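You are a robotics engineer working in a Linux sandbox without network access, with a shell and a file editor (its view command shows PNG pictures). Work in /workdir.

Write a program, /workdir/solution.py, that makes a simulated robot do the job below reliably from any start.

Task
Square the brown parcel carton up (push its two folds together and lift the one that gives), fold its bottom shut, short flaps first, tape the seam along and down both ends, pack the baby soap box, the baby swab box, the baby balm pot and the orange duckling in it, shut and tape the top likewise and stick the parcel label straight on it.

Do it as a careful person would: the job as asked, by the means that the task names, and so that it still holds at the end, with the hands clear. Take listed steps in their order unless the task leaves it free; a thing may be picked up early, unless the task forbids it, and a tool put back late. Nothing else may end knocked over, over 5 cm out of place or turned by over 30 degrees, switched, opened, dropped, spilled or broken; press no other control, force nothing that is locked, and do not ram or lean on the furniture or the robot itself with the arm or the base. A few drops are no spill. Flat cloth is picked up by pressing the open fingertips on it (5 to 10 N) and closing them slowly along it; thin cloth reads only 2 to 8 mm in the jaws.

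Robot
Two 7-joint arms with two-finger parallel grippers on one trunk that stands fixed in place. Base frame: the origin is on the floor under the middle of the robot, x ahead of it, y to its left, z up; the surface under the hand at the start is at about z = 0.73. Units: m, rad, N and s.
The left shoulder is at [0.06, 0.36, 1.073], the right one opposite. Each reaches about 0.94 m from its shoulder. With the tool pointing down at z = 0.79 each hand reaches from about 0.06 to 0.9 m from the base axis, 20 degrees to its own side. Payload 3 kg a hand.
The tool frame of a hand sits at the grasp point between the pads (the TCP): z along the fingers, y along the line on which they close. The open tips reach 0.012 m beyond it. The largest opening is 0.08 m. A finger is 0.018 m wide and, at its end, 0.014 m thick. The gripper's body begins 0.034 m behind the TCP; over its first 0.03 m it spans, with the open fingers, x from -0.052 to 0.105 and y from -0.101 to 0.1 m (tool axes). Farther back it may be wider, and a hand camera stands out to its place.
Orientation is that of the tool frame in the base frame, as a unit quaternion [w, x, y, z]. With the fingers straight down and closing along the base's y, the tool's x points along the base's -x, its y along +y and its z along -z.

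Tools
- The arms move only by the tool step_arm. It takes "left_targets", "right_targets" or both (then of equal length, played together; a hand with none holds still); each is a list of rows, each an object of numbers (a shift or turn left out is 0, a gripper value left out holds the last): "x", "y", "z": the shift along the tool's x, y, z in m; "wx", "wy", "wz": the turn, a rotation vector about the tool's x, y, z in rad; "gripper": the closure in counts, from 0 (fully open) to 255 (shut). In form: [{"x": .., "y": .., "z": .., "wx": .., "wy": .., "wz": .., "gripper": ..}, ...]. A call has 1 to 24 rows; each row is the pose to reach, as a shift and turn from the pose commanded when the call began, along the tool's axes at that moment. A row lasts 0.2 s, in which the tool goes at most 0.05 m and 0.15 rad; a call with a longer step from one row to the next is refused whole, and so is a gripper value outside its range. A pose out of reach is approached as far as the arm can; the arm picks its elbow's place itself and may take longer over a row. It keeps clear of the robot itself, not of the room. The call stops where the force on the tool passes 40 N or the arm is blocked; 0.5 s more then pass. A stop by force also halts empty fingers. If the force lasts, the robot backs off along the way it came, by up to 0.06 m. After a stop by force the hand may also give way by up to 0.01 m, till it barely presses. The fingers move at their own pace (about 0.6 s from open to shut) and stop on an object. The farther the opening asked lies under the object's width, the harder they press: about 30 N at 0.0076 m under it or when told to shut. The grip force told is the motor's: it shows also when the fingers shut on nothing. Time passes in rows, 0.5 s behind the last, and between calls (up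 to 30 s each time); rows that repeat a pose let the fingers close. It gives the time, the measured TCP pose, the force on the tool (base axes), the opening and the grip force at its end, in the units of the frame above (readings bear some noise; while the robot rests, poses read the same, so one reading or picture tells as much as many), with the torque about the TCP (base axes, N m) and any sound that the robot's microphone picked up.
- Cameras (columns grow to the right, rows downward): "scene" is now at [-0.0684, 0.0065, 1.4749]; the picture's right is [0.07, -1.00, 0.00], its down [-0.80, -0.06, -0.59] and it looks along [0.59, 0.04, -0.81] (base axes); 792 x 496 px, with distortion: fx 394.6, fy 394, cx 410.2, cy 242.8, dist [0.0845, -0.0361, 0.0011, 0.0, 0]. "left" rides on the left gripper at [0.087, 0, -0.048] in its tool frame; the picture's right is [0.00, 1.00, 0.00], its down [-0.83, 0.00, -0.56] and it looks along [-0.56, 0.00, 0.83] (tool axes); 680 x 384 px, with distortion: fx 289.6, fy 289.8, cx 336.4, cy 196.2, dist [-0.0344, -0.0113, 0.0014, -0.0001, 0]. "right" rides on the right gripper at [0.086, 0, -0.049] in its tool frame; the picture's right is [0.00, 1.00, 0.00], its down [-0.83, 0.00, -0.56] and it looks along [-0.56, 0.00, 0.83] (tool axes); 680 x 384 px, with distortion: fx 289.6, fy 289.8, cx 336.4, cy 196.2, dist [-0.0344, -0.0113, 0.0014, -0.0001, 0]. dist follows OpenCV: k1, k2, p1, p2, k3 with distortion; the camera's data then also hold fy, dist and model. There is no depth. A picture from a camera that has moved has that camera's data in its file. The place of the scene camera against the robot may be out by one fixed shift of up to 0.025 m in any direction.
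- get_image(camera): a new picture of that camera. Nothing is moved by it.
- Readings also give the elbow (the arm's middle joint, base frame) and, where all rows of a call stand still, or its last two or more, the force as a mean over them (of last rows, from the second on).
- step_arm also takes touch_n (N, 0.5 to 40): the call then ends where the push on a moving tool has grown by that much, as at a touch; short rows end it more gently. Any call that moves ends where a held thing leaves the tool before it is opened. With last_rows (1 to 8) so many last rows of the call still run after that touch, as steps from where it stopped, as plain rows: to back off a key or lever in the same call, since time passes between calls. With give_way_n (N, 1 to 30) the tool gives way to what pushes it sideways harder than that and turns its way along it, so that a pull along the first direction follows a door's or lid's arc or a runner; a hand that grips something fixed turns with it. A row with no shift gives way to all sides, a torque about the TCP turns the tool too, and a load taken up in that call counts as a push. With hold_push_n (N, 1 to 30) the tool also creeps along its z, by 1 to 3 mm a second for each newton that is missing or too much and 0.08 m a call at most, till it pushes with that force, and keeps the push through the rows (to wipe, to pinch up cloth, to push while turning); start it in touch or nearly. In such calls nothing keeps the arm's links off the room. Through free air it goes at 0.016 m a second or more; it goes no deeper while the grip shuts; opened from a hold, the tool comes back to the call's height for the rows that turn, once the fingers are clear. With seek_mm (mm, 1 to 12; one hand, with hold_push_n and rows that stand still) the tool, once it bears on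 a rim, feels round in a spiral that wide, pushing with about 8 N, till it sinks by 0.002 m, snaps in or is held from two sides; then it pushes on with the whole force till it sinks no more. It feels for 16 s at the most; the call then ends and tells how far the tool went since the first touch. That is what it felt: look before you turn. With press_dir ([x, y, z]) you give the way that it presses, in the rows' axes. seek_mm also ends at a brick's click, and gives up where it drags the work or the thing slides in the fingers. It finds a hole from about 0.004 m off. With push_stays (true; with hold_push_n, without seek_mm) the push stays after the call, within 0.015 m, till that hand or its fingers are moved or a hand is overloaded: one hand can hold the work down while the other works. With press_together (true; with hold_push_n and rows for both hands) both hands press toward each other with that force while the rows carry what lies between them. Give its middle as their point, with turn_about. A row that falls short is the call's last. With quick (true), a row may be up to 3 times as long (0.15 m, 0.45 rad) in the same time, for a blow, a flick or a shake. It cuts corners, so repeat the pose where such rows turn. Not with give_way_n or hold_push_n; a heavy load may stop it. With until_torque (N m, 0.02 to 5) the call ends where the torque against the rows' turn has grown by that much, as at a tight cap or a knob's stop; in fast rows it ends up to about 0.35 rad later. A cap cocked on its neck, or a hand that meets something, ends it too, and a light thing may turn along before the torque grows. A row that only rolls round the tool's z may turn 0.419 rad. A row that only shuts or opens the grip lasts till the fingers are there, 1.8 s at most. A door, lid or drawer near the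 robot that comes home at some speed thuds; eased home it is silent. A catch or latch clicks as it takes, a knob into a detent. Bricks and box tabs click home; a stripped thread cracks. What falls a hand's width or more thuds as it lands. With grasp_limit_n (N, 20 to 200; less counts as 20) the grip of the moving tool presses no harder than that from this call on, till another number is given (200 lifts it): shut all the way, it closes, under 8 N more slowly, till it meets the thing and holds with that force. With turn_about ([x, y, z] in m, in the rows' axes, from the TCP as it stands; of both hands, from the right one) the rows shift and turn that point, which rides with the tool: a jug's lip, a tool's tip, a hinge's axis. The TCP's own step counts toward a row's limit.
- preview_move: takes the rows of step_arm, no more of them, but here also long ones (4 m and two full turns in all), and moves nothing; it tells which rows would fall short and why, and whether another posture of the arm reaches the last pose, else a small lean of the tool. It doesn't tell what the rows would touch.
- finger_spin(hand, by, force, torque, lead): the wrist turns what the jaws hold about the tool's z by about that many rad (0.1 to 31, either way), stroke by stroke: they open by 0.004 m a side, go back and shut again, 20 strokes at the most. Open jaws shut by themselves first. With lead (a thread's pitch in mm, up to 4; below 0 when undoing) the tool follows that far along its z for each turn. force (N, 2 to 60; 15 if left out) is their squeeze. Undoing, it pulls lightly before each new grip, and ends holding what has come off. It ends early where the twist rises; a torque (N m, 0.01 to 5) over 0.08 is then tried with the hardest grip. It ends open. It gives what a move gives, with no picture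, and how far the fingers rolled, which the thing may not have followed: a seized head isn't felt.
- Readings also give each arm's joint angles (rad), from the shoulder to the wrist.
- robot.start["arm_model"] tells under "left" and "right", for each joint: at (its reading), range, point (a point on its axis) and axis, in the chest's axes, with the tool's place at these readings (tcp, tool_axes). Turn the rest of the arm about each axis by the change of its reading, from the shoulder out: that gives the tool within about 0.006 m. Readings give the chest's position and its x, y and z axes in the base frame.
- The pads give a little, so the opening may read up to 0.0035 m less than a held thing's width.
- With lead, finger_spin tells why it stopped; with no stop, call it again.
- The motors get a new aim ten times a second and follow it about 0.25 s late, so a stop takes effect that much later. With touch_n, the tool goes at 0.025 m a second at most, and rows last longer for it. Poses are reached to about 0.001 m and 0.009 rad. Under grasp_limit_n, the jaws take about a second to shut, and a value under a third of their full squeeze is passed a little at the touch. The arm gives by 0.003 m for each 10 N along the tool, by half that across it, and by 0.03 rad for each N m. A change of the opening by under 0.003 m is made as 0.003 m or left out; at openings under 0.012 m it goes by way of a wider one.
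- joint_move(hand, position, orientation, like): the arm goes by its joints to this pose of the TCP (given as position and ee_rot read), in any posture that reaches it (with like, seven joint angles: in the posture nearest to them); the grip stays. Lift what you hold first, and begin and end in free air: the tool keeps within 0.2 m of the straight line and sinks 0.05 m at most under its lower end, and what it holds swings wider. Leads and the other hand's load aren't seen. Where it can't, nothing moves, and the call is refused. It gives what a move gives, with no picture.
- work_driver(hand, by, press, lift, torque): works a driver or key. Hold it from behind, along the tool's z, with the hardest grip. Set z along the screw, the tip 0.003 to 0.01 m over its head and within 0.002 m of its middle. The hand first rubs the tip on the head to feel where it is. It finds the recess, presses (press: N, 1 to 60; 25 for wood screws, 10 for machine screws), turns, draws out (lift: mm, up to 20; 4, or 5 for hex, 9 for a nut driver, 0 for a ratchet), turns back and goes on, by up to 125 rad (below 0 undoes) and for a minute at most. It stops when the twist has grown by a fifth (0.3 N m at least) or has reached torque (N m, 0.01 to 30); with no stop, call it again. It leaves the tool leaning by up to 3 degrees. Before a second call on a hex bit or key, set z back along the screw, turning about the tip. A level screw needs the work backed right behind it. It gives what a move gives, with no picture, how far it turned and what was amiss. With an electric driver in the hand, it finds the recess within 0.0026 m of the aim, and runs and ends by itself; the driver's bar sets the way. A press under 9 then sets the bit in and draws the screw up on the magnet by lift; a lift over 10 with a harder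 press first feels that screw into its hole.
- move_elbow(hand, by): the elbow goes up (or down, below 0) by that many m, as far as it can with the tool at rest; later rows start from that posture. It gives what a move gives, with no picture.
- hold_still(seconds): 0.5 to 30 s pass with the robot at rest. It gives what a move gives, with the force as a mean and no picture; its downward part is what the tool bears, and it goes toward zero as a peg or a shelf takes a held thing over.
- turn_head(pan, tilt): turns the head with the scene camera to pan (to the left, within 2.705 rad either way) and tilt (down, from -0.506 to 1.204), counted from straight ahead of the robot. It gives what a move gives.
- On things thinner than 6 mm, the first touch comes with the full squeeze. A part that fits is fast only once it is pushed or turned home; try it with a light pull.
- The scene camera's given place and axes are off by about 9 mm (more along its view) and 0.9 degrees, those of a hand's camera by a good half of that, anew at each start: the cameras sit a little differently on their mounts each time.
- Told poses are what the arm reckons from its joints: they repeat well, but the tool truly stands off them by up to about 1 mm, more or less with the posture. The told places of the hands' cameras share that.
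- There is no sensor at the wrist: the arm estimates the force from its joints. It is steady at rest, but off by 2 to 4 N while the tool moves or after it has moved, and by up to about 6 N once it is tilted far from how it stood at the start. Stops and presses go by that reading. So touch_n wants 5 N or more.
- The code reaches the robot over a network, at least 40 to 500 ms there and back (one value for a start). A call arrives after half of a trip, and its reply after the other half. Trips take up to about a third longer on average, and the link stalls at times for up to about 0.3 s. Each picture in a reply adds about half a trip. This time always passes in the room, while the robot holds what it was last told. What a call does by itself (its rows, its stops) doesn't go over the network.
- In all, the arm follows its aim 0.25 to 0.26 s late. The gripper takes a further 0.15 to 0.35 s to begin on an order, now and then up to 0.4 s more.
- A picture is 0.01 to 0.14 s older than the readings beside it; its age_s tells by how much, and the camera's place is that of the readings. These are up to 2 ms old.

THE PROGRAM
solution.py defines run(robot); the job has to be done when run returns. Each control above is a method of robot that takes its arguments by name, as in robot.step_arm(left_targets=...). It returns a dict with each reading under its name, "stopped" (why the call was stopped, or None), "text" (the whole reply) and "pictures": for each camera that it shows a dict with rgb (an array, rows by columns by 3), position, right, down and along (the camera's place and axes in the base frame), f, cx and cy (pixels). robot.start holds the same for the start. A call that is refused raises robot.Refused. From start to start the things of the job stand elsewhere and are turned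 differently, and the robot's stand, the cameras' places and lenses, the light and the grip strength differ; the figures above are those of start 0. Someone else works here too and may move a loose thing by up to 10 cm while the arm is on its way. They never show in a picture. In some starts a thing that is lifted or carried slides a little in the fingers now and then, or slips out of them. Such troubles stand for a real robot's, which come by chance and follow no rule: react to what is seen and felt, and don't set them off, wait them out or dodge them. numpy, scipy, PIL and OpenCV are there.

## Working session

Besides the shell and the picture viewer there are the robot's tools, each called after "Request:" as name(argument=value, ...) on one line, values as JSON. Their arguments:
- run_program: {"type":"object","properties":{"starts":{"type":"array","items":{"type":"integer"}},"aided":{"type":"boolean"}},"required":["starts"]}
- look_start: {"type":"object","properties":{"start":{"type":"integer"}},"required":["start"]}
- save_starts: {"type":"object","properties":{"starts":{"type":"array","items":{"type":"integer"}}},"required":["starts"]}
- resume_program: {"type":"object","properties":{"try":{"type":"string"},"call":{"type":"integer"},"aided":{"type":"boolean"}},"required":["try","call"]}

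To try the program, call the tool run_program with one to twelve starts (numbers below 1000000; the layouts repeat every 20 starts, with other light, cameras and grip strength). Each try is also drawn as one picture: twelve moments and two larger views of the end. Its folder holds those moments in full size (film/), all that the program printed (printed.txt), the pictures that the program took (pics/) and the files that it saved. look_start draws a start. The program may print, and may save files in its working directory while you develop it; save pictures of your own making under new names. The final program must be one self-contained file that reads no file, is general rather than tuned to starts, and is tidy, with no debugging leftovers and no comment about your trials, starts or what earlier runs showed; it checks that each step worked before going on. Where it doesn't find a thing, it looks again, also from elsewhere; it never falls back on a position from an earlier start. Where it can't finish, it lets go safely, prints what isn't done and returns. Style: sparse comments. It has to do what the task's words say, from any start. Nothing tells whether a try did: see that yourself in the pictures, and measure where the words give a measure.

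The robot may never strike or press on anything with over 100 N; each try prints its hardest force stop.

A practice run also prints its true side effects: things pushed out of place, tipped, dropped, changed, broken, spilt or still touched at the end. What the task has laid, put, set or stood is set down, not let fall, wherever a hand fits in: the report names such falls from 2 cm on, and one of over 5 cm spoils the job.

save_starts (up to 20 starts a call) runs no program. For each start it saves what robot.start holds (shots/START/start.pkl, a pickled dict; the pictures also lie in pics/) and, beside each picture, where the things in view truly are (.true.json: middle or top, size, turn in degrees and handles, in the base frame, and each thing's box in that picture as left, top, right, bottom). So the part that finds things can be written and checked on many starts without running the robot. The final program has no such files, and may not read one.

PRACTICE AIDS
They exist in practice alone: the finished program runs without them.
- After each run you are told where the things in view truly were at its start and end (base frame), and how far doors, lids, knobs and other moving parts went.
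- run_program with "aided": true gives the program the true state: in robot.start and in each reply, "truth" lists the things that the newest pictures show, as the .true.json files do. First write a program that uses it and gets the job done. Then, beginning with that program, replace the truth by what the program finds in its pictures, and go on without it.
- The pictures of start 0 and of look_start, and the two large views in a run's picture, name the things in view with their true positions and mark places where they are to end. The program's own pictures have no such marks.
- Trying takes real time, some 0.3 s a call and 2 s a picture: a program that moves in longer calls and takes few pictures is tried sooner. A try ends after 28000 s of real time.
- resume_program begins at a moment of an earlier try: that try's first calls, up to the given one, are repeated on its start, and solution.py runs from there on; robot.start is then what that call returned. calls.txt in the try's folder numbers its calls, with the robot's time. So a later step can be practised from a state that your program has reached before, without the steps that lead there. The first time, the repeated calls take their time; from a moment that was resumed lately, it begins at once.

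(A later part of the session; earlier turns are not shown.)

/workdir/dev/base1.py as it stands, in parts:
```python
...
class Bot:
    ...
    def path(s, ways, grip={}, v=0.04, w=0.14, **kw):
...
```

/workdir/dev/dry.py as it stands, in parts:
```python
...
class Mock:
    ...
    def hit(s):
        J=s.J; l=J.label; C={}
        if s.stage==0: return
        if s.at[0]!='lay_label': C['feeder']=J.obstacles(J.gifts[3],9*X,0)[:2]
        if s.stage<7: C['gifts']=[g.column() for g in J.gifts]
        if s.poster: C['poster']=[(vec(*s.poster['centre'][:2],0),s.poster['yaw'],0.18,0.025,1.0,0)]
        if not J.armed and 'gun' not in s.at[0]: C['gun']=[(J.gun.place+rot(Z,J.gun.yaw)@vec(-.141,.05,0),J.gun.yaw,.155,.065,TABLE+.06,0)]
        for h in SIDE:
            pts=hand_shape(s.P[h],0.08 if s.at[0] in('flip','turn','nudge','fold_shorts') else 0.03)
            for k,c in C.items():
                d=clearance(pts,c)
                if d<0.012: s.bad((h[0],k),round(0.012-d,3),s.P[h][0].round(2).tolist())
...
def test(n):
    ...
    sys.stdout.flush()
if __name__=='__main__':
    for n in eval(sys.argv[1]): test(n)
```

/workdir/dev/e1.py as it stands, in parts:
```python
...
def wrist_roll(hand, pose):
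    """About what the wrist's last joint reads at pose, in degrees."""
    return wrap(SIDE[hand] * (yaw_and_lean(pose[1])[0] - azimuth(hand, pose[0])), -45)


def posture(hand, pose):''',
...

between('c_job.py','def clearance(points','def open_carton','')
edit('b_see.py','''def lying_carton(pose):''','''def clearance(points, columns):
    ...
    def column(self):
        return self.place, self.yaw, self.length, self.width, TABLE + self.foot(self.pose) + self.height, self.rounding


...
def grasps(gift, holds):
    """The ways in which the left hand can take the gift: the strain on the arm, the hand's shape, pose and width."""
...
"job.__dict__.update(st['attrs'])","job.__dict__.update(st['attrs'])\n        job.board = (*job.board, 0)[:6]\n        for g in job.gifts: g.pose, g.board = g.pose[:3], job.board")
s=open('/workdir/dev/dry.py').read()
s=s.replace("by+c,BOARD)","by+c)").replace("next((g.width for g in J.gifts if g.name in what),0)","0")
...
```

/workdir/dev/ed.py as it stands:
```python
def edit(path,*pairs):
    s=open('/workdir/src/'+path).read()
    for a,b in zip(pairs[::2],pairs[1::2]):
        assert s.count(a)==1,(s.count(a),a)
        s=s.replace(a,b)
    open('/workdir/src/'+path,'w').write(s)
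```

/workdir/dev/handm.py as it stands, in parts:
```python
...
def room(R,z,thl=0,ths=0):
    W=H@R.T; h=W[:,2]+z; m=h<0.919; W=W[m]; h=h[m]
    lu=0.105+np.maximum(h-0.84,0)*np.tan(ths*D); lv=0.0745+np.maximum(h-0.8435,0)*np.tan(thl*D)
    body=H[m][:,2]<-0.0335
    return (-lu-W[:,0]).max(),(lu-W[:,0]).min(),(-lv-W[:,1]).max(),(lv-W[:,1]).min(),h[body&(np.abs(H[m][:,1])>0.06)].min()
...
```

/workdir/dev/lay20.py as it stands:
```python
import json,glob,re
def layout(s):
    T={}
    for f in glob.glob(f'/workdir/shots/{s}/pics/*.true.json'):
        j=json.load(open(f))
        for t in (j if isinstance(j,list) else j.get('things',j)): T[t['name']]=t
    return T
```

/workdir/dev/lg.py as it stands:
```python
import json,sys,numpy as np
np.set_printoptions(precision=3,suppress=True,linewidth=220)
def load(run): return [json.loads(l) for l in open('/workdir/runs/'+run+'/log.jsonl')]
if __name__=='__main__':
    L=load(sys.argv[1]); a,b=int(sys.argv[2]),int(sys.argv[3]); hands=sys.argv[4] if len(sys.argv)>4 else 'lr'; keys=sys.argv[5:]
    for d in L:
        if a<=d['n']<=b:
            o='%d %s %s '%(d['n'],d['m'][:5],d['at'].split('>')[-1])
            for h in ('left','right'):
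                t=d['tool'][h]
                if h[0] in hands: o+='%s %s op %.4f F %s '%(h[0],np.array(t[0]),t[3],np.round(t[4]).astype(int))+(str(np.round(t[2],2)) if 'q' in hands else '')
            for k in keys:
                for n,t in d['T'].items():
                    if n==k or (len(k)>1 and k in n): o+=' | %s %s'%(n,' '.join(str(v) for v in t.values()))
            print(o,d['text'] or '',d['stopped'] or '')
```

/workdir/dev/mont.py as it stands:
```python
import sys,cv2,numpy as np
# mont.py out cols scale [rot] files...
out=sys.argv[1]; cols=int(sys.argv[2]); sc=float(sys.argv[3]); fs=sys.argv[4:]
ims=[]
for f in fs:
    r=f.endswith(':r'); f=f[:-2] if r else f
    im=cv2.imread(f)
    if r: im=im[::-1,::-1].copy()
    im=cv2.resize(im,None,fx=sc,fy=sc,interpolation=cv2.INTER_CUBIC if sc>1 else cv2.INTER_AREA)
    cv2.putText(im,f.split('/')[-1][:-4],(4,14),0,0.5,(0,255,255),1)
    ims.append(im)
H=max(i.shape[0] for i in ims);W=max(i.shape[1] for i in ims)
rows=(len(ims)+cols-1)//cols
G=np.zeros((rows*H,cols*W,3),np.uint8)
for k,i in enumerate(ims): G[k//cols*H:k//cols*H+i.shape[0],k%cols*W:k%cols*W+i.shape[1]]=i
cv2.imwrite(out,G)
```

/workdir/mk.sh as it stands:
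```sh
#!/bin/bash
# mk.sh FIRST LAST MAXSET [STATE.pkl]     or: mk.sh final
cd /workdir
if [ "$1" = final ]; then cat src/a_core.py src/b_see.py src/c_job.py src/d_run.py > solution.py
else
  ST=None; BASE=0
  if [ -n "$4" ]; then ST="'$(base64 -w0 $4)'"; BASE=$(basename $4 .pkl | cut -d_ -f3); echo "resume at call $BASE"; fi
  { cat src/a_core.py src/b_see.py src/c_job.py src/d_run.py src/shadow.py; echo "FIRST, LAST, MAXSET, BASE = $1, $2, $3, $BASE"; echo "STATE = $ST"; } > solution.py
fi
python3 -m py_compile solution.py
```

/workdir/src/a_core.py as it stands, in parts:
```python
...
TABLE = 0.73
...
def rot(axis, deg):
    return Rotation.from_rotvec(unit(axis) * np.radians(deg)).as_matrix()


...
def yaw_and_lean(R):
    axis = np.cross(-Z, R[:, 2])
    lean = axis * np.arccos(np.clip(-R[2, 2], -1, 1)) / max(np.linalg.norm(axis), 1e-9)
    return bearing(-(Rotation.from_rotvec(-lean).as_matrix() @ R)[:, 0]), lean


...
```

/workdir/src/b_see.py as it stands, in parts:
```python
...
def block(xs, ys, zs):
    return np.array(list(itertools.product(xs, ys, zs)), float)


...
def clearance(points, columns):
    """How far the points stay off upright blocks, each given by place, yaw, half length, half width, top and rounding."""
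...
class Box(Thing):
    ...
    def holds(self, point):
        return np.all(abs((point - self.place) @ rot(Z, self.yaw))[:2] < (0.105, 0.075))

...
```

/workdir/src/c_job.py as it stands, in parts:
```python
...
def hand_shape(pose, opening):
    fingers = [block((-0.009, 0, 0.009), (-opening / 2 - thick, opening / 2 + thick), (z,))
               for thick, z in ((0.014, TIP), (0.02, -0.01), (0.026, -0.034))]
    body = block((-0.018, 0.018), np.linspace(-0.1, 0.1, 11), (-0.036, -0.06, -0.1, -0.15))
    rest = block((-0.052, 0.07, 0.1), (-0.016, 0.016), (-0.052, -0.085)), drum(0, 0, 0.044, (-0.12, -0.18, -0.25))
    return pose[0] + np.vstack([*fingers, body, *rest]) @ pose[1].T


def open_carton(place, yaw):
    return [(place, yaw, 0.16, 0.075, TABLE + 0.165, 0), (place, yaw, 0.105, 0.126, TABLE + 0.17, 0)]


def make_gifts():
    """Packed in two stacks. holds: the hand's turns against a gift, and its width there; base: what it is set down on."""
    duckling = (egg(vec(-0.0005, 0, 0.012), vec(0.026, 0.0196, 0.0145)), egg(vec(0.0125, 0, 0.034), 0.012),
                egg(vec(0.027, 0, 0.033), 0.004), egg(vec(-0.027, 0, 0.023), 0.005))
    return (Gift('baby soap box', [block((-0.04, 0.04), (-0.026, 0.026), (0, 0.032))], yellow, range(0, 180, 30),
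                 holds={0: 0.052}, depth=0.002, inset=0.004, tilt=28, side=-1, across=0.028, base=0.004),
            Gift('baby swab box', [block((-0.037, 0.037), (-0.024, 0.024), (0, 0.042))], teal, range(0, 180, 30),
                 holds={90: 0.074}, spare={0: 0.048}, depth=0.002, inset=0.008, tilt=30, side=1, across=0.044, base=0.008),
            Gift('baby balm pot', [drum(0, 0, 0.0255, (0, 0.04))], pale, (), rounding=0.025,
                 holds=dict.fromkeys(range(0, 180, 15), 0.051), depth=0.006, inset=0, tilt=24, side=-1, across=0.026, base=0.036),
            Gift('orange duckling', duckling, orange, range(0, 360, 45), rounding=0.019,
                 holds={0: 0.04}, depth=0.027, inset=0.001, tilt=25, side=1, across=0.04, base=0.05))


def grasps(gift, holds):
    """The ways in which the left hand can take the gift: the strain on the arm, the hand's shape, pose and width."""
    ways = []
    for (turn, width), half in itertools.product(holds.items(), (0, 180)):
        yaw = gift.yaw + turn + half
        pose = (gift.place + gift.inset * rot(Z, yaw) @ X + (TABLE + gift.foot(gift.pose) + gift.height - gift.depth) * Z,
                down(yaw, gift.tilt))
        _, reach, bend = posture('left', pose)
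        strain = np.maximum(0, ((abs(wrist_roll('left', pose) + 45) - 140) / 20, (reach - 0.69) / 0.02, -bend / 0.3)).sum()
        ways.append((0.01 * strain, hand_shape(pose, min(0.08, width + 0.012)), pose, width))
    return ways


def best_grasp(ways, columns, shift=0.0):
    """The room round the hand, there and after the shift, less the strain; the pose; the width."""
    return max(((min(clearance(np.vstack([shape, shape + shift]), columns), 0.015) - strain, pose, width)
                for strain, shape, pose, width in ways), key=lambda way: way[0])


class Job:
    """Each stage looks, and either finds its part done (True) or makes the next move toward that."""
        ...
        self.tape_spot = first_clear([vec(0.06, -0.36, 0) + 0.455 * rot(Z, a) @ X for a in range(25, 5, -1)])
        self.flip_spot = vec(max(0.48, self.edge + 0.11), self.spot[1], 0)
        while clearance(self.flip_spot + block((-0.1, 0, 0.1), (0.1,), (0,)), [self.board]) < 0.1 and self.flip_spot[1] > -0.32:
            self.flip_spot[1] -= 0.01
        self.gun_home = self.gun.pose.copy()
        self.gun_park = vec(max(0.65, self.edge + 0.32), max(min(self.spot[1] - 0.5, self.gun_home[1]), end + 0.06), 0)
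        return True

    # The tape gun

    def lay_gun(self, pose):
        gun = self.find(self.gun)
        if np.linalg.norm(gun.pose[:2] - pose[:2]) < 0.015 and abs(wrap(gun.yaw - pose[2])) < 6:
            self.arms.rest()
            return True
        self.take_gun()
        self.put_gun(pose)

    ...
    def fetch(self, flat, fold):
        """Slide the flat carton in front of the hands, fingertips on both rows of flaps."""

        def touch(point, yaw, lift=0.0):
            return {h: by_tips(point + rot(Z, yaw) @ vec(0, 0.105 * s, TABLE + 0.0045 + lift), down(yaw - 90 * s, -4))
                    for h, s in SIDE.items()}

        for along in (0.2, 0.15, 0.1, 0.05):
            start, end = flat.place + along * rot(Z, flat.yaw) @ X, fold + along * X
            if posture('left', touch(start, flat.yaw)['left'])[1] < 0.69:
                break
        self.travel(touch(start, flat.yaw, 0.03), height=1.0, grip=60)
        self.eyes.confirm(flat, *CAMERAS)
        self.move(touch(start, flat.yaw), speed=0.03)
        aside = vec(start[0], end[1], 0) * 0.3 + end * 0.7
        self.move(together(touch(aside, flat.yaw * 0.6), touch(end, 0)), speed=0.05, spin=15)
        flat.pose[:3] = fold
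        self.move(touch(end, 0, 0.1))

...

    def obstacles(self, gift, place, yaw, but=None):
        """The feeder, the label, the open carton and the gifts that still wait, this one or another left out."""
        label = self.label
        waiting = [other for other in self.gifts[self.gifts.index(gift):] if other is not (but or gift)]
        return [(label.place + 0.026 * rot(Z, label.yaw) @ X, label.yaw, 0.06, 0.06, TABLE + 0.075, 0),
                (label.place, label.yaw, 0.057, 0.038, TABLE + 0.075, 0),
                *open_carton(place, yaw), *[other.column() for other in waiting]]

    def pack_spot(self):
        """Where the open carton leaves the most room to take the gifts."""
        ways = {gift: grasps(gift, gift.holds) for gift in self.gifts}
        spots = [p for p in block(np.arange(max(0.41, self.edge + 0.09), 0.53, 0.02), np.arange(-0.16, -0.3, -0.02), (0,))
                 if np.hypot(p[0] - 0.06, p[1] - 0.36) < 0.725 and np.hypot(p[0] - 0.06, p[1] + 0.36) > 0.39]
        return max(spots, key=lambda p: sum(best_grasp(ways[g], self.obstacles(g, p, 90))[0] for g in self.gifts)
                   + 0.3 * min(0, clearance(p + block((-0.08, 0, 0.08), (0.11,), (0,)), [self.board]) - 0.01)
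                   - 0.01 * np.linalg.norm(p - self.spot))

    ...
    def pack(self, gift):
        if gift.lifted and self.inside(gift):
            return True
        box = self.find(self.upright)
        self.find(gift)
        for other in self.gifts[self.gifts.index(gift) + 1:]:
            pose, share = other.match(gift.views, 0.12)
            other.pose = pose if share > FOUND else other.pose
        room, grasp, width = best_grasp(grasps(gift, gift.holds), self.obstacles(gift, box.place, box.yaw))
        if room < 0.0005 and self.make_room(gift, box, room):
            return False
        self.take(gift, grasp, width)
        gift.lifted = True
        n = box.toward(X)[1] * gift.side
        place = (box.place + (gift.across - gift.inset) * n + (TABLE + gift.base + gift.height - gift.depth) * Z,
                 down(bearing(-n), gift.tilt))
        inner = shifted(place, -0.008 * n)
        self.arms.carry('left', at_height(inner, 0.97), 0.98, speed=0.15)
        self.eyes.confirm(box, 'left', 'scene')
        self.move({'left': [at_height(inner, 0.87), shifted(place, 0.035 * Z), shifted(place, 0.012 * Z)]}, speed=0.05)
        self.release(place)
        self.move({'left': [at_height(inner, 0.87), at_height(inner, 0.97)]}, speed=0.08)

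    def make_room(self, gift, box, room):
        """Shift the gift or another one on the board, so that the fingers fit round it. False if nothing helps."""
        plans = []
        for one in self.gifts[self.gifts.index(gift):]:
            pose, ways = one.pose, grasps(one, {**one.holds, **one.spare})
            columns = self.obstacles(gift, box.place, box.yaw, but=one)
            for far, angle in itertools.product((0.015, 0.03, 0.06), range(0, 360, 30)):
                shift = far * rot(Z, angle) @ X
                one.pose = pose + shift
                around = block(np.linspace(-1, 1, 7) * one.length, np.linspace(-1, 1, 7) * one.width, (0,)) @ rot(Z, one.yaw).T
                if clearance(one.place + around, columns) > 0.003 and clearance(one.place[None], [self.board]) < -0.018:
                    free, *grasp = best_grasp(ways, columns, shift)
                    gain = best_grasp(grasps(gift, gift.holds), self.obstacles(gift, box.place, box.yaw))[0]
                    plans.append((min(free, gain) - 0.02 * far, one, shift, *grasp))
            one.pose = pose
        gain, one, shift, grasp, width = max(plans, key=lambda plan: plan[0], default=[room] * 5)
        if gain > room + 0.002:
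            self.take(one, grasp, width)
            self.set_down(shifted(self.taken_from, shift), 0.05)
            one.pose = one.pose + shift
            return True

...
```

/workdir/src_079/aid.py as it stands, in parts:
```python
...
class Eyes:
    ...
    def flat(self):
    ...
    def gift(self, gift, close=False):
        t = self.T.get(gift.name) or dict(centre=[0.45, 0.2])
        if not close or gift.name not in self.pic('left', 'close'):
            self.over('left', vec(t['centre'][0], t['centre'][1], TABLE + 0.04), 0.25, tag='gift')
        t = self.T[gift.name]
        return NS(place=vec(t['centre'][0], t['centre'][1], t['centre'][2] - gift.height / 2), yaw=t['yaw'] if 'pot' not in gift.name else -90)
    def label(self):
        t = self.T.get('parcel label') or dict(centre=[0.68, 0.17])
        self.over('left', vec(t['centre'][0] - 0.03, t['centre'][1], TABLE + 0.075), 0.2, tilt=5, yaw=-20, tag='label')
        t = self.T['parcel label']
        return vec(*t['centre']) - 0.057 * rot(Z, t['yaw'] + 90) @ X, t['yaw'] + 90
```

```bash
cd /workdir; cat dev/ed.py; python3 - <<'E'
import sys; sys.path.insert(0,'dev')
from ed import edit
edit('c_job.py',
"holds={0: 0.052}, depth=0.002","holds={0: 0.052, -10: 0.055, 10: 0.055}, depth=0.002",
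"""holds={0: 0.04}, depth=0.027, inset=0.001, tilt=25, side=1, across=0.04, base=0.05))""",
"""holds={0: 0.04, -15: 0.041, 15: 0.041, -30: 0.044, 30: 0.044},
                 depth=0.027, inset=0.001, tilt=25, side=1, across=0.04, base=0.05))""",
"""        ways.append((0.01 * strain, hand_shape""","""        ways.append((0.01 * strain + max(0, width - min(gift.holds.values())), hand_shape""")
E
(python3 dev/dry.py 'range(0,10)' pack > /tmp/d1.txt &  python3 dev/dry.py 'range(10,20)' pack > /tmp/d2.txt; wait); cat /tmp/d1.txt /tmp/d2.txt | cut -c1-170
```

```text
def edit(path,*pairs):
    s=open('/workdir/src/'+path).read()
    for a,b in zip(pairs[::2],pairs[1::2]):
        assert s.count(a)==1,(s.count(a),a)
        s=s.replace(a,b)
    open('/workdir/src/'+path,'w').write(s)
LAYOUT 0 edge 0.236 spot [ 0.46 -0.16] tape_spot [ 0.472 -0.168] flip_spot [ 0.48 -0.16] pack [ 0.45 -0.16]
     7 take l feeder 0.003 622 [0.46, 0.29, 0.77]
   make_room baby swab box -0.0058 None []
LAYOUT 1 edge 0.236 spot [ 0.46  -0.245] tape_spot [ 0.497 -0.235] flip_spot [ 0.48  -0.305] pack [ 0.45 -0.24]
LAYOUT 2 edge 0.386 spot [ 0.491 -0.16 ] tape_spot [ 0.472 -0.168] flip_spot [ 0.496 -0.16 ] pack [ 0.496 -0.16 ]
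LAYOUT 3 edge 0.236 spot [ 0.46 -0.16] tape_spot [ 0.472 -0.168] flip_spot [ 0.48 -0.16] pack [ 0.45 -0.16]
LAYOUT 4 edge 0.336 spot [ 0.46 -0.16] tape_spot [ 0.472 -0.168] flip_spot [ 0.48 -0.16] pack [ 0.466 -0.16 ]
LAYOUT 5 edge 0.236 spot [ 0.46 -0.16] tape_spot [ 0.472 -0.168] flip_spot [ 0.48 -0.16] pack [ 0.45 -0.18]
     10 take l feeder 0.005 622 [0.48, 0.21, 0.76]
LAYOUT 6 edge 0.336 spot [ 0.46 -0.16] tape_spot [ 0.472 -0.168] flip_spot [ 0.48 -0.16] pack [ 0.466 -0.16 ]
LAYOUT 7 edge 0.286 spot [ 0.46 -0.16] tape_spot [ 0.472 -0.168] flip_spot [ 0.48 -0.17] pack [ 0.45 -0.16]
LAYOUT 8 edge 0.286 spot [ 0.46 -0.16] tape_spot [ 0.472 -0.168] flip_spot [ 0.48 -0.2 ] pack [ 0.45 -0.24]
   make_room baby swab box -0.0048 True [('baby swab box', array([-0.015,  0.   ,  0.   ]))]
LAYOUT 9 edge 0.236 spot [ 0.46 -0.16] tape_spot [ 0.472 -0.168] flip_spot [ 0.48 -0.16] pack [ 0.45 -0.16]
     8 take l feeder 0.007 622 [0.44, 0.19, 0.78]
LAYOUT 10 edge 0.386 spot [ 0.491 -0.2  ] tape_spot [ 0.488 -0.204] flip_spot [ 0.496 -0.25 ] pack [ 0.476 -0.22 ]
LAYOUT 11 edge 0.236 spot [ 0.46 -0.16] tape_spot [ 0.472 -0.168] flip_spot [ 0.48 -0.16] pack [ 0.45 -0.2 ]
     10 take l feeder 0.005 622 [0.48, 0.19, 0.76]
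LAYOUT 12 edge 0.286 spot [ 0.46 -0.16] tape_spot [ 0.472 -0.168] flip_spot [ 0.48 -0.16] pack [ 0.45 -0.16]
LAYOUT 13 edge 0.236 spot [ 0.46 -0.16] tape_spot [ 0.472 -0.168] flip_spot [ 0.48 -0.16] pack [ 0.45 -0.16]
LAYOUT 14 edge 0.336 spot [ 0.46 -0.16] tape_spot [ 0.472 -0.168] flip_spot [ 0.48 -0.16] pack [ 0.466 -0.16 ]
LAYOUT 15 edge 0.336 spot [ 0.46  -0.185] tape_spot [ 0.479 -0.182] flip_spot [ 0.48  -0.235] pack [ 0.426 -0.2  ]
LAYOUT 16 edge 0.286 spot [ 0.46 -0.16] tape_spot [ 0.472 -0.168] flip_spot [ 0.48 -0.16] pack [ 0.45 -0.16]
LAYOUT 17 edge 0.336 spot [ 0.46 -0.16] tape_spot [ 0.472 -0.168] flip_spot [ 0.48 -0.16] pack [ 0.466 -0.16 ]
LAYOUT 18 edge 0.236 spot [ 0.46 -0.16] tape_spot [ 0.472 -0.168] flip_spot [ 0.48 -0.16] pack [ 0.45 -0.16]
LAYOUT 19 edge 0.286 spot [ 0.46 -0.16] tape_spot [ 0.472 -0.168] flip_spot [ 0.48 -0.16] pack [ 0.45 -0.16]
```

```bash
cd /workdir; cat > /tmp/q.py <<'E'
import sys
sys.argv=['x','[]','pack']
exec(open('/workdir/dev/dry.py').read().replace("if __name__=='__main__':","if 0:"))
mr0=Job.make_room
def mr(self,gift,box,room):
    cols=self.obstacles(gift,box.place,box.yaw)
    print(gift.pose, self.label.pose)
    for strain,shape,pose,width in grasps(gift,{**gift.holds,**gift.spare}):
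        print('  w',width,'yaw %.0f'%yaw_and_lean(pose[1])[0],'strain %.4f'%strain,'roll %.0f'%wrist_roll('left',pose),np.round(posture('left',pose)[1:],2),[round(clearance(shape,[c]),4) for c in cols])
    return mr0(self,gift,box,room)
Job.make_room=mr
for n in (1,9): test(n)
E
python3 /tmp/q.py
```

```text
[  0.4127  -0.0276 -41.    ] [ 0.617  0.084 -6.   ]
  w 0.074 yaw 49 strain 0.0004 roll 96 [0.45 0.39] [np.float64(0.0916), np.float64(0.0741), np.float64(-0.0053), np.float64(0.0497), np.float64(0.023), np.float64(0.0134)]
  w 0.074 yaw -131 strain 0.0000 roll -82 [0.47 0.58] [np.float64(0.1384), np.float64(0.1288), np.float64(-0.0536), np.float64(-0.0137), np.float64(0.0265), np.float64(0.0743)]
  w 0.048 yaw -41 strain 0.0000 roll 7 [0.56 1.16] [np.float64(0.0622), np.float64(0.0563), np.float64(-0.0394), np.float64(-0.0163), np.float64(0.0813), np.float64(0.0172)]
  w 0.048 yaw 139 strain 0.0160 roll -173 [ 0.37 -0.48] [np.float64(0.1095), np.float64(0.0869), np.float64(0.0058), np.float64(0.0388), np.float64(0.0193), np.float64(0.0175)]
   make_room baby swab box -0.0058 None []
LAYOUT 1 edge 0.236 spot [ 0.46  -0.245] tape_spot [ 0.497 -0.235] flip_spot [ 0.48  -0.305] pack [ 0.45 -0.24]
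[ 0.4568  0.2019 14.    ] [0.589 0.231 3.   ]
  w 0.074 yaw 104 strain 0.0220 roll 125 [ 0.32 -0.21] [np.float64(0.0093), np.float64(-0.0002), np.float64(0.147), np.float64(0.202), np.float64(0.023), np.float64(0.0134)]
  w 0.074 yaw -76 strain 0.0000 roll -53 [0.43 0.75] [np.float64(-0.0048), np.float64(0.0059), np.float64(0.0707), np.float64(0.1158), np.float64(0.0265), np.float64(0.0743)]
  w 0.048 yaw 14 strain 0.0000 roll 35 [0.45 0.88] [np.float64(0.0189), np.float64(-0.0041), np.float64(0.1074), np.float64(0.1624), np.float64(0.0813), np.float64(0.0172)]
  w 0.048 yaw -166 strain 0.0158 roll -144 [ 0.3  -0.48] [np.float64(0.0815), np.float64(0.0677), np.float64(0.0811), np.float64(0.1361), np.float64(0.0193), np.float64(0.0175)]
   make_room baby swab box -0.0048 True [('baby swab box', array([-0.015,  0.   ,  0.   ]))]
LAYOUT 9 edge 0.236 spot [ 0.46 -0.16] tape_spot [ 0.472 -0.168] flip_spot [ 0.48 -0.16] pack [ 0.45 -0.16]
     8 take l feeder 0.007 622 [0.44, 0.19, 0.78]
```

```bash
cd /workdir; python3 - <<'E'
exec(open('dev/lay20.py').read())
for n in range(20):
    T=layout(n); p=T.get('parcel leaflet')
    print(n, p and {k:p[k] for k in p if k in('centre','yaw','size','tilt','top')})
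E
python3 dev/dry.py '[9,11,12,16]' tape | cut -c1-170
```

```text
0 None
1 None
2 None
3 None
4 None
5 None
6 None
7 None
8 None
9 {'centre': [0.85, -0.068, 0.863], 'size': [0.42, 0.193, 0.265], 'yaw': -81.0, 'tilt': 0}
10 None
11 {'centre': [0.825, -0.217, 0.863], 'size': [0.42, 0.193, 0.265], 'yaw': -107.0, 'tilt': 0}
12 None
13 None
14 None
15 None
16 {'centre': [0.852, -0.209, 0.863], 'size': [0.42, 0.193, 0.265], 'yaw': -93.0, 'tilt': 0}
17 {'centre': [0.903, -0.002, 0.863], 'size': [0.42, 0.193, 0.265], 'yaw': -99.0, 'tilt': 0}
18 None
19 None
   make_room baby swab box -0.0048 True [('baby swab box', array([-0.015,  0.   ,  0.   ]))]
LAYOUT 9 edge 0.236 spot [ 0.46 -0.16] tape_spot [ 0.472 -0.168] flip_spot [ 0.48 -0.16] pack [ 0.45 -0.16]
     4 tape r lim 0.001 532 [0.25, -0.3, 1.02] [-0.4, -0.4, -0.2, 2.9, 0.7, 1.8, -0.5]
     12 tape r poster 0.008 520 [0.66, -0.06, 0.96]
LAYOUT 11 edge 0.236 spot [ 0.46 -0.16] tape_spot [ 0.472 -0.168] flip_spot [ 0.48 -0.16] pack [ 0.45 -0.2 ]
     4 tape r lim 0.001 532 [0.25, -0.3, 1.02] [-0.4, -0.4, -0.2, 2.9, 0.7, 1.8, -0.5]
     12 tape r poster 0.021 520 [0.66, -0.06, 0.96]
LAYOUT 12 edge 0.286 spot [ 0.46 -0.16] tape_spot [ 0.472 -0.168] flip_spot [ 0.48 -0.16] pack [ 0.45 -0.16]
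     4 tape r lim 0.001 532 [0.25, -0.3, 1.02] [-0.4, -0.4, -0.2, 2.9, 0.7, 1.8, -0.5]
LAYOUT 16 edge 0.286 spot [ 0.46 -0.16] tape_spot [ 0.472 -0.168] flip_spot [ 0.48 -0.16] pack [ 0.45 -0.16]
     4 tape r lim 0.001 532 [0.25, -0.3, 1.02] [-0.4, -0.4, -0.2, 2.9, 0.7, 1.8, -0.5]
     12 tape r poster 0.013 520 [0.66, -0.06, 0.96]
```

Request:
look_start(start=11)

```text
time_s: 0.0
left_position: [0.4927, 0.1524, 1.0357]
left_ee_rot: [0.0, 0.0, 1.0, 0.0]
left_wrist_force: [0.0, 0.0, 0.0]
left_wrist_torque: [0.0, 0.0, 0.0]
left_opening: 0.08
left_grip_force: 0.0
left_joint angles: [0.339, -0.161, 0.106, 2.349, 0.021, 0.953, 0.431]
left_elbow: [0.086, 0.342, 1.3981]
right_position: [0.5557, -0.3235, 1.0261]
right_ee_rot: [0.001, 0.0, 1.0, 0.001]
right_wrist_force: [0.0, 0.0, 0.0]
right_wrist_torque: [0.01, -0.01, 0.0]
right_opening: 0.08
right_grip_force: 0.0
right_joint angles: [0.017, -0.098, 0.056, 2.307, 0.009, 0.932, 0.068]
right_elbow: [0.1109, -0.355, 1.396]
chest position: [0.0, 0.0001, 1.0729]
chest axes: [[1.0, 0.0, 0.0], [0.0, 1.0, 0.0], [0.0, 0.0, 1.0]]
head pan, tilt: [-0.049, 0.918]
pictures: runs/082_start11/pics/000_scene.png, runs/082_start11/pics/000_right.png, runs/082_start11/pics/000_left.png
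```

View /workdir/runs/082_start11/pics/000_scene.png

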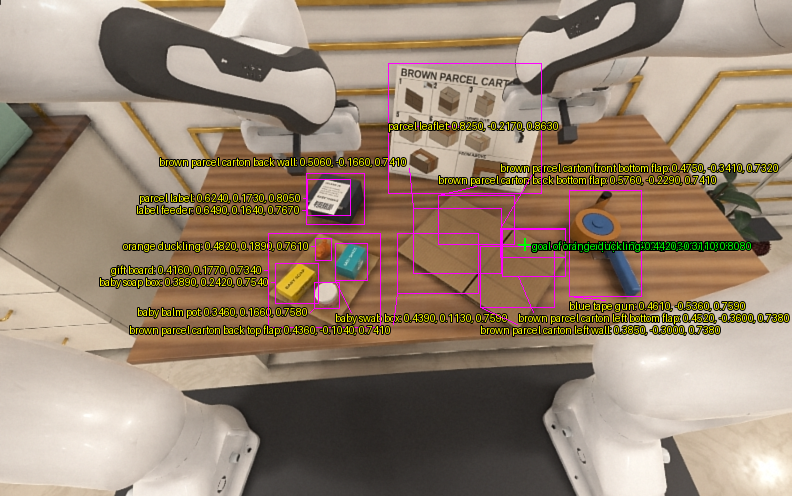

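```bash
cd /workdir; python3 - <<'E'
import sys; sys.path.insert(0,'dev')
from ed import edit
edit('c_job.py',
"""        for along in (0.2, 0.15, 0.1, 0.05):
            start, end = flat.place + along * rot(Z, flat.yaw) @ X, fold + along * X
            if posture('left', touch(start, flat.yaw)['left'])[1] < 0.69:
                break
""","""        def room(ends):
            first, last = touch(ends[0], flat.yaw)['left'], touch(ends[1], 0)['left']
            gap = clearance(np.vstack([hand_shape(first, 0.06), hand_shape(last, 0.06)]), self.obstacles(self.gifts))
            return min(gap, 0.008, 0.698 - posture('left', first)[1])

        start, end = max(((flat.place + along * rot(Z, flat.yaw) @ X, fold + along * X) for along in (0.2, 0.15, 0.1, 0.05)), key=room)
""",
'''    def obstacles(self, gift, place, yaw, but=None):
        """The feeder, the label, the open carton and the gifts that still wait, this one or another left out."""
        label = self.label
        waiting = [other for other in self.gifts[self.gifts.index(gift):] if other is not (but or gift)]
        return [(label.place + 0.026 * rot(Z, label.yaw) @ X, label.yaw, 0.06, 0.06, TABLE + 0.075, 0),
                (label.place, label.yaw, 0.057, 0.038, TABLE + 0.075, 0),
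                *open_carton(place, yaw), *[other.column() for other in waiting]]
''','''    def around(self, gift, place, yaw, but=None):
        """What stands in the way at this gift's turn, with the open carton there; the gift or another one left out."""
        waiting = [other for other in self.gifts[self.gifts.index(gift):] if other is not (but or gift)]
        return self.obstacles(waiting) + open_carton(place, yaw)
''',
"""    # The tape gun
""",'''    def obstacles(self, gifts):
        """The feeder, its label and these gifts."""
        place, yaw = self.label.place, self.label.yaw
        return [(place + 0.026 * rot(Z, yaw) @ X, yaw, 0.06, 0.06, TABLE + 0.075, 0),
                (place, yaw, 0.057, 0.038, TABLE + 0.075, 0), *[gift.column() for gift in gifts]]

    # The tape gun
''',
"self.obstacles(g, p, 90)","self.around(g, p, 90)",
"room, grasp, width = best_grasp(grasps(gift, gift.holds), self.obstacles(gift, box.place, box.yaw))","room, grasp, width = best_grasp(grasps(gift, gift.holds), self.around(gift, box.place, box.yaw))",
"columns = self.obstacles(gift, box.place, box.yaw, but=one)","columns = self.around(gift, box.place, box.yaw, but=one)",
"gain = best_grasp(grasps(gift, gift.holds), self.obstacles(gift, box.place, box.yaw))[0]","gain = best_grasp(grasps(gift, gift.holds), self.around(gift, box.place, box.yaw))[0]",
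"""                around = block(np.linspace(-1, 1, 7) * one.length, np.linspace(-1, 1, 7) * one.width, (0,)) @ rot(Z, one.yaw).T
                if clearance(one.place + around, columns)""","""                base = block(np.linspace(-1, 1, 7) * one.length, np.linspace(-1, 1, 7) * one.width, (0,)) @ rot(Z, one.yaw).T
                if clearance(one.place + base, columns)""")
E
sed -i "s/J.obstacles(J.gifts\[3\],9\*X,0)\[:2\]/J.obstacles([])/; s/if s.poster: C/if 0 and s.poster: C/" dev/dry.py
(python3 dev/dry.py 'range(0,10)' fetch break_open square_up > /tmp/d1.txt &  python3 dev/dry.py 'range(10,20)' fetch break_open square_up > /tmp/d2.txt; wait); cat /tmp/d1.txt /tmp/d2.txt | grep -v make_room | cut -c1-130 | sed 's/ spot.*//'
```

```text
LAYOUT 0 edge 0.236
     2 square_up r lim 0.101 266 [0.47, -0.26, 0.8] [-1.2, 0.8, 1.1, 2.6, 0.3, 0.3, -3.6]
     2 square_up r err 0.069 265 [0.47, -0.3, 0.78] [-0.1, 0.4, 0.0, 2.5, 1.2, 0.8, -3.6]
LAYOUT 1 edge 0.236
     2 fetch l gifts 0.001 215 [0.45, -0.14, 0.75]
     2 square_up r err 0.067 265 [0.47, -0.38, 0.78] [-0.4, 0.4, 0.1, 2.4, 1.0, 0.9, -3.6]
     2 square_up r lim 0.101 266 [0.47, -0.34, 0.79] [-1.4, 0.8, 1.0, 2.6, 0.1, 0.5, -3.6]
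LAYOUT 2 edge 0.386
     2 square_up r lim 0.101 263 [0.57, -0.31, 1.08] [-0.1, -0.0, -0.1, 2.2, 0.8, 1.3, -3.6]
     2 square_up r err 0.035 263 [0.57, -0.31, 0.85] [-0.4, 0.4, 0.3, 2.3, 0.9, 0.9, -3.6]
LAYOUT 3 edge 0.236
     2 square_up r lim 0.101 266 [0.47, -0.26, 0.8] [-1.2, 0.8, 1.1, 2.6, 0.3, 0.3, -3.6]
     2 square_up r err 0.069 265 [0.47, -0.3, 0.78] [-0.1, 0.4, 0.0, 2.5, 1.2, 0.8, -3.6]
LAYOUT 4 edge 0.336
     2 square_up r lim 0.101 263 [0.52, -0.31, 1.08] [0.1, -0.2, -0.2, 2.3, 0.8, 1.3, -3.6]
     2 square_up r err 0.051 263 [0.52, -0.31, 0.81] [-0.3, 0.4, 0.2, 2.4, 1.0, 0.8, -3.6]
LAYOUT 5 edge 0.236
     2 square_up r lim 0.101 266 [0.47, -0.26, 0.8] [-1.2, 0.8, 1.1, 2.6, 0.3, 0.3, -3.6]
     2 square_up r err 0.069 265 [0.47, -0.3, 0.78] [-0.1, 0.4, 0.0, 2.5, 1.2, 0.8, -3.6]
LAYOUT 6 edge 0.336
     2 square_up r lim 0.101 263 [0.52, -0.31, 1.08] [0.1, -0.2, -0.2, 2.3, 0.8, 1.3, -3.6]
     2 square_up r err 0.051 263 [0.52, -0.31, 0.81] [-0.3, 0.4, 0.2, 2.4, 1.0, 0.8, -3.6]
LAYOUT 7 edge 0.286
     2 square_up r lim 0.101 266 [0.47, -0.26, 0.8] [-1.2, 0.8, 1.1, 2.6, 0.3, 0.3, -3.6]
     2 square_up r err 0.069 265 [0.47, -0.3, 0.78] [-0.1, 0.4, 0.0, 2.5, 1.2, 0.8, -3.6]
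LAYOUT 8 edge 0.286
     2 square_up r lim 0.101 266 [0.47, -0.26, 0.8] [-1.2, 0.8, 1.1, 2.6, 0.3, 0.3, -3.6]
     2 square_up r err 0.069 265 [0.47, -0.3, 0.78] [-0.1, 0.4, 0.0, 2.5, 1.2, 0.8, -3.6]
LAYOUT 9 edge 0.236
     2 square_up r lim 0.101 266 [0.47, -0.26, 0.8] [-1.2, 0.8, 1.1, 2.6, 0.3, 0.3, -3.6]
     2 square_up r err 0.069 265 [0.47, -0.3, 0.78] [-0.1, 0.4, 0.0, 2.5, 1.2, 0.8, -3.6]
LAYOUT 10 edge 0.386
     2 fetch l gifts 0.001 213 [0.57, -0.08, 0.75]
     2 square_up r err 0.034 263 [0.57, -0.35, 0.85] [-0.6, 0.4, 0.4, 2.2, 0.8, 0.9, -3.6]
     2 square_up r lim 0.101 265 [0.57, -0.34, 0.78] [-1.1, 0.8, 0.9, 2.3, 0.2, 0.6, -3.6]
LAYOUT 11 edge 0.236
     2 square_up r lim 0.101 266 [0.47, -0.26, 0.8] [-1.2, 0.8, 1.1, 2.6, 0.3, 0.3, -3.6]
     2 square_up r err 0.069 265 [0.47, -0.3, 0.78] [-0.1, 0.4, 0.0, 2.5, 1.2, 0.8, -3.6]
LAYOUT 12 edge 0.286
     2 square_up r lim 0.101 266 [0.47, -0.26, 0.8] [-1.2, 0.8, 1.1, 2.6, 0.3, 0.3, -3.6]
     2 square_up r err 0.069 265 [0.47, -0.3, 0.78] [-0.1, 0.4, 0.0, 2.5, 1.2, 0.8, -3.6]
LAYOUT 13 edge 0.236
     2 square_up r lim 0.101 266 [0.47, -0.26, 0.8] [-1.2, 0.8, 1.1, 2.6, 0.3, 0.3, -3.6]
     2 square_up r err 0.069 265 [0.47, -0.3, 0.78] [-0.1, 0.4, 0.0, 2.5, 1.2, 0.8, -3.6]
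LAYOUT 14 edge 0.336
     2 square_up r lim 0.101 263 [0.52, -0.31, 1.08] [0.1, -0.2, -0.2, 2.3, 0.8, 1.3, -3.6]
     2 square_up r err 0.051 263 [0.52, -0.31, 0.81] [-0.3, 0.4, 0.2, 2.4, 1.0, 0.8, -3.6]
LAYOUT 15 edge 0.336
     2 square_up r err 0.051 263 [0.52, -0.33, 0.81] [-0.4, 0.4, 0.2, 2.4, 1.0, 0.8, -3.6]
     2 square_up r lim 0.041 265 [0.52, -0.27, 0.78] [-1.1, 0.9, 1.0, 2.5, 0.2, 0.4, -3.6]
LAYOUT 16 edge 0.286
     2 square_up r lim 0.101 266 [0.47, -0.26, 0.8] [-1.2, 0.8, 1.1, 2.6, 0.3, 0.3, -3.6]
     2 square_up r err 0.069 265 [0.47, -0.3, 0.78] [-0.1, 0.4, 0.0, 2.5, 1.2, 0.8, -3.6]
LAYOUT 17 edge 0.336
     2 square_up r lim 0.101 263 [0.52, -0.31, 1.08] [0.1, -0.2, -0.2, 2.3, 0.8, 1.3, -3.6]
     2 square_up r err 0.051 263 [0.52, -0.31, 0.81] [-0.3, 0.4, 0.2, 2.4, 1.0, 0.8, -3.6]
LAYOUT 18 edge 0.236
     2 square_up r lim 0.101 266 [0.47, -0.26, 0.8] [-1.2, 0.8, 1.1, 2.6, 0.3, 0.3, -3.6]
     2 square_up r err 0.069 265 [0.47, -0.3, 0.78] [-0.1, 0.4, 0.0, 2.5, 1.2, 0.8, -3.6]
LAYOUT 19 edge 0.286
     2 square_up r lim 0.101 266 [0.47, -0.26, 0.8] [-1.2, 0.8, 1.1, 2.6, 0.3, 0.3, -3.6]
     2 square_up r err 0.069 265 [0.47, -0.3, 0.78] [-0.1, 0.4, 0.0, 2.5, 1.2, 0.8, -3.6]
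```

```bash
cd /workdir; python3 - <<'E'
import json,glob
for d in sorted(glob.glob('runs/079_*')):
    L=[json.loads(l) for l in open(d+'/log.jsonl')]
    Q=[l['tool']['right'][2] for l in L if 'square_up' in l['at']]
    if Q: print(d[5:], min(q[6] for q in Q), [round(x,1) for x in min(Q,key=lambda q:q[6])])
E
./mk.sh 10 10 3 runs/079_start45/state_10_416.pkl
```

```text
079_start41 -3.639 [0.3, -0.4, -0.7, 2.4, 0.5, 1.3, -3.6]
079_start42 -3.648 [0.4, -0.1, -0.5, 2.2, 0.8, 1.3, -3.6]
079_start45 -3.534 [1.7, -0.8, -2.0, 2.6, 0.1, 0.4, -3.5]
079_start49 -3.545 [1.7, -0.8, -2.0, 2.6, 0.1, 0.4, -3.5]
079_start53 -3.55 [0.5, -0.4, -0.6, 2.5, 0.6, 1.2, -3.5]
079_start57 -3.548 [0.6, -0.3, -0.7, 2.4, 0.7, 1.1, -3.5]
079_start58 -3.536 [1.7, -0.8, -2.0, 2.6, 0.1, 0.4, -3.5]
resume at call 416
```

Request:
resume_program(try="079_start45", call=416, aided=true)

```text
start 45: the program ran to its end; ended at 1048 s after 70 calls; force stops 0; side effects: pc label is still touched; picture: runs/083_start45/film.png
truly, at the start (base frame, m): brown parcel carton middle [0.363, -0.131, 0.732], turned 0.0 degrees; baby soap box middle [0.385, 0.268, 0.754], turned -38.0 degrees; brown parcel carton inside top [0.363, -0.18, 0.808], turned 0.0 degrees; baby swab box middle [0.43, 0.137, 0.759], turned -28.0 degrees; baby balm pot middle [0.339, 0.194, 0.758], turned -122.0 degrees; orange duckling middle [0.476, 0.212, 0.761], turned 168.0 degrees; parcel label middle [0.613, 0.176, 0.805], turned -76.0 degrees; label feeder middle [0.638, 0.182, 0.767], turned -76.0 degrees; brown parcel carton back bottom flap middle [0.513, -0.225, 0.741], turned to 0.0 degrees (shut 90.0, open 0.0); blue tape gun middle [0.435, -0.472, 0.759], turned -11.0 degrees; gift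 board middle [0.409, 0.203, 0.734], turned -122.0 degrees; brown parcel carton back wall middle [0.513, -0.131, 0.741], turned to 178.0 degrees (shut 90.0, open 0.0); parcel leaflet middle [0.872, -0.144, 0.863], turned -83.0 degrees; brown parcel carton front bottom flap middle [0.363, -0.224, 0.732], turned to 0.0 degrees (shut 90.0, open 0.0); brown parcel carton right top flap middle [0.544, -0.041, 0.734], turned to -0.0 degrees (shut 90.0, open 0.0); brown parcel carton back top flap middle [0.513, -0.037, 0.741], turned to 0.0 degrees (shut 90.0, open 0.0)
truly, at the end (base frame, m): brown parcel carton middle [0.54, -0.171, 0.787], turned -93.0 degrees; baby soap box middle [0.433, -0.169, 0.75], turned -6.0 degrees; baby swab box middle [0.508, -0.172, 0.758], turned -93.0 degrees; baby balm pot middle [0.438, -0.17, 0.786], turned -125.0 degrees; orange duckling middle [0.476, 0.212, 0.761], turned 168.0 degrees; parcel label middle [0.613, 0.176, 0.805], turned -76.0 degrees; gift board middle [0.409, 0.203, 0.734], turned -122.0 degrees; label feeder middle [0.638, 0.182, 0.767], turned -76.0 degrees; brown parcel carton left top flap middle [0.469, -0.037, 0.867], turned to -43.6 degrees (shut 90.0, open 0.0); brown parcel carton left wall middle [0.469, -0.064, 0.787], turned to 87.4 degrees (shut 90.0, open 0.0); brown parcel carton left bottom flap middle [0.469, -0.102, 0.735], turned to 89.8 degrees (shut 90.0, open 0.0); blue tape gun middle [0.509, -0.611, 0.759], turned 0.0 degrees; brown parcel carton front bottom flap middle [0.502, -0.169, 0.732], turned to 90.1 degrees (shut 90.0, open 0.0); brown parcel carton back bottom flap middle [0.425, -0.172, 0.732], turned to 90.1 degrees (shut 90.0, open 0.0); brown parcel carton back wall middle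 [0.387, -0.17, 0.787], turned to 92.6 degrees (shut 90.0, open 0.0); brown parcel carton right top flap middle [0.458, -0.304, 0.867], turned to -44.0 degrees (shut 90.0, open 0.0)
truly, parts that move: brown parcel carton back bottom flap turns from 90 (shut) to 0 (open) degrees: 0 at the start, -24.6 to 90.3 on the way, 90.1 at the end; brown parcel carton back wall turns from 90 (shut) to 0 (open) degrees: 178 at the start, 45 to 178 on the way, 92.6 at the end; brown parcel carton front bottom flap turns from 90 (shut) to 0 (open) degrees: 0 at the start, 0 to 90.3 on the way, 90.1 at the end; brown parcel carton right top flap turns from 90 (shut) to 0 (open) degrees: -0 at the start, -80.5 to 2.3 on the way, -44 at the end; brown parcel carton back top flap turns from 90 (shut) to 0 (open) degrees: 0 at the start, -80.1 to 2.7 on the way, -43.8 at the end; brown parcel carton left bottom flap turns from 90 (shut) to 0 (open) degrees: 0 at the start, 0 to 113.3 on the way, 89.8 at the end; brown parcel carton left wall turns from 90 (shut) to 0 (open) degrees: 2 at the start, 2 to 135 on the way, 87.4 at the end; brown parcel carton front top flap turns from 90 (shut) to 0 (open) degrees: 0 at the start, -79.9 to 2.4 on the way, -43.7 at the end
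While trying to pack the orange duckling: the fingers met something at the orange duckling
    at 432 step:1558 <lambda>:818 pack:1309 take:1353
While trying to pack the orange duckling: the fingers met something at the orange duckling
    at 449 step:1558 <lambda>:818 pack:1309 take:1353
While trying to pack the orange duckling: the fingers met something at the orange duckling
    at 466 step:1558 <lambda>:818 pack:1309 take:1353
While trying to pack the orange duckling: the fingers met something at the orange duckling
    at 483 step:1558 <lambda>:818 pack:1309 take:1353
```

```bash
cd /workdir; python3 dev/lg.py 083_start45 426 434 l | cut -c1-220; tail -5 runs/083_start45/full.txt; ls runs/083_start45/pics | tail -4; python3 dev/lg.py 079_start45 424 436 l | cut -c1-220
```

```text
426 get_i snap:675 l [0.504 0.185 0.981] op 0.0798 F [-1  0  1]   
427 step_ take:1344 l [0.504 0.185 1.   ] op 0.0798 F [ 0  0 -1]   
428 joint take:1344 l [0.476 0.213 1.   ] op 0.0798 F [ 0  1 -1]   
429 step_ take:1344 l [0.476 0.213 0.802] op 0.0517 F [0 0 0]   
430 get_i snap:675 l [0.476 0.213 0.802] op 0.0517 F [0 0 0]   
431 step_ take:1351 l [0.476 0.213 0.796] op 0.0517 F [0 0 1]   
432 step_ take:1352 l [0.475 0.213 0.768] op 0.0517 F [-2  0  1]   stopped in row 8 (left hand): the force on the tool changed by as much as was asked; the commanded pose now lies on the row's line, as far along as the t
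433 hold_ let_go:825 l [0.475 0.213 0.768] op 0.0517 F [-2  0  1]   
434 step_ let_go:840 l [0.478 0.213 1.08 ] op 0.0517 F [1 0 0]   
    at 466 step:1558 <lambda>:818 pack:1309 take:1353
== 10 pack the orange duckling call 469 t=1019
  473 find carton 0.463 -0.170 267 93 -45 -46 -44 -44 err -0 1 0 -0 -1 -2 0 -0 share 0.76
  477 find duckling 0.476 0.213 -11 err -0 1 1 share 0.99
    at 483 step:1558 <lambda>:818 pack:1309 take:1353
541_left.json
541_left.png
542_right.json
542_right.png
424 joint look:657 l [0.503 0.185 1.08 ] op 0.0798 F [0 1 0]   
425 step_ look:657 l [0.504 0.185 0.981] op 0.0798 F [-1  0  1]   
426 get_i snap:649 l [0.504 0.185 0.981] op 0.0798 F [-1  0  1]   
427 step_ pack:1250 l [0.504 0.185 1.   ] op 0.0798 F [ 0  0 -1]   
428 joint pack:1250 l [0.477 0.213 1.   ] op 0.0798 F [ 0  1 -1]   
429 step_ pack:1250 l [0.477 0.212 0.809] op 0.0537 F [1 0 0]   
430 get_i snap:649 l [0.477 0.212 0.809] op 0.0537 F [1 0 0]   
431 step_ pack:1258 l [0.477 0.213 0.779] op 0.0537 F [-2  0  1]   stopped in row 8 (left hand): the force on the tool changed by as much as was asked; the commanded pose now lies on the row's line, as far along as the t
432 hold_ let_go:788 l [0.477 0.213 0.779] op 0.0537 F [-2  0  1]   
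433 step_ let_go:800 l [0.477 0.213 1.08 ] op 0.0537 F [ 0  0 -1]   
434 joint let_go:801 l [0.419 0.501 1.121] op 0.0537 F [1 1 0]   
435 joint look:657 l [0.419 0.5   1.12 ] op 0.0537 F [ 1  1 -1]   
436 get_i snap:649 l [0.419 0.5   1.12 ] op 0.0537 F [ 1  1 -1]   
```

```bash
cd /workdir; ls runs/083_start45/pics | tail -8; ls runs/083_start45/film; python3 dev/mont.py /tmp/m.png 2 1.0 $(ls runs/083_start45/pics/*.png | tail -3) runs/083_start45/film/$(ls runs/083_start45/film | tail -1); python3 - <<'E'
import json
L=[json.loads(l) for l in open('/workdir/runs/083_start45/log.jsonl')]
for l in L:
    if l['n'] in(431,432,483): print(l['stopped'],l['tool']['left'],l['text'])
E
```

```text
537_left.json
537_left.png
540_scene.json
540_scene.png
541_left.json
541_left.png
542_right.json
542_right.png
00_0s.png
01_37s.png
02_83s.png
03_121s.png
04_173s.png
05_253s.png
06_355s.png
07_506s.png
08_699s.png
09_820s.png
10_965s.png
11_1048s.png
None [[0.4761, 0.2132, 0.7964], [-0.215, 0.093, 0.972, 0.021], [0.316, 0.417, 0.007, 2.264, 0.066, 0.894, 0.079], 0.0517, [0.1, 0.0, 0.9]] []
stopped in row 8 (left hand): the force on the tool changed by as much as was asked; the commanded pose now lies on the row's line, as far along as the tool got [[0.4751, 0.2133, 0.7678], [-0.213, 0.093, 0.972, 0.021], [0.314, 0.485, 0.009, 2.255, 0.066, 0.829, 0.077], 0.0517, [-2.2, 0.5, 1.3]] []
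stopped in row 8 (left hand): the force on the tool changed by as much as was asked; the commanded pose now lies on the row's line, as far along as the tool got [[0.4755, 0.2132, 0.7671], [-0.212, 0.091, 0.973, 0.018], [0.314, 0.487, 0.009, 2.255, 0.075, 0.826, 0.073], 0.0517, [-2.5, 0.8, -0.4]] []
```

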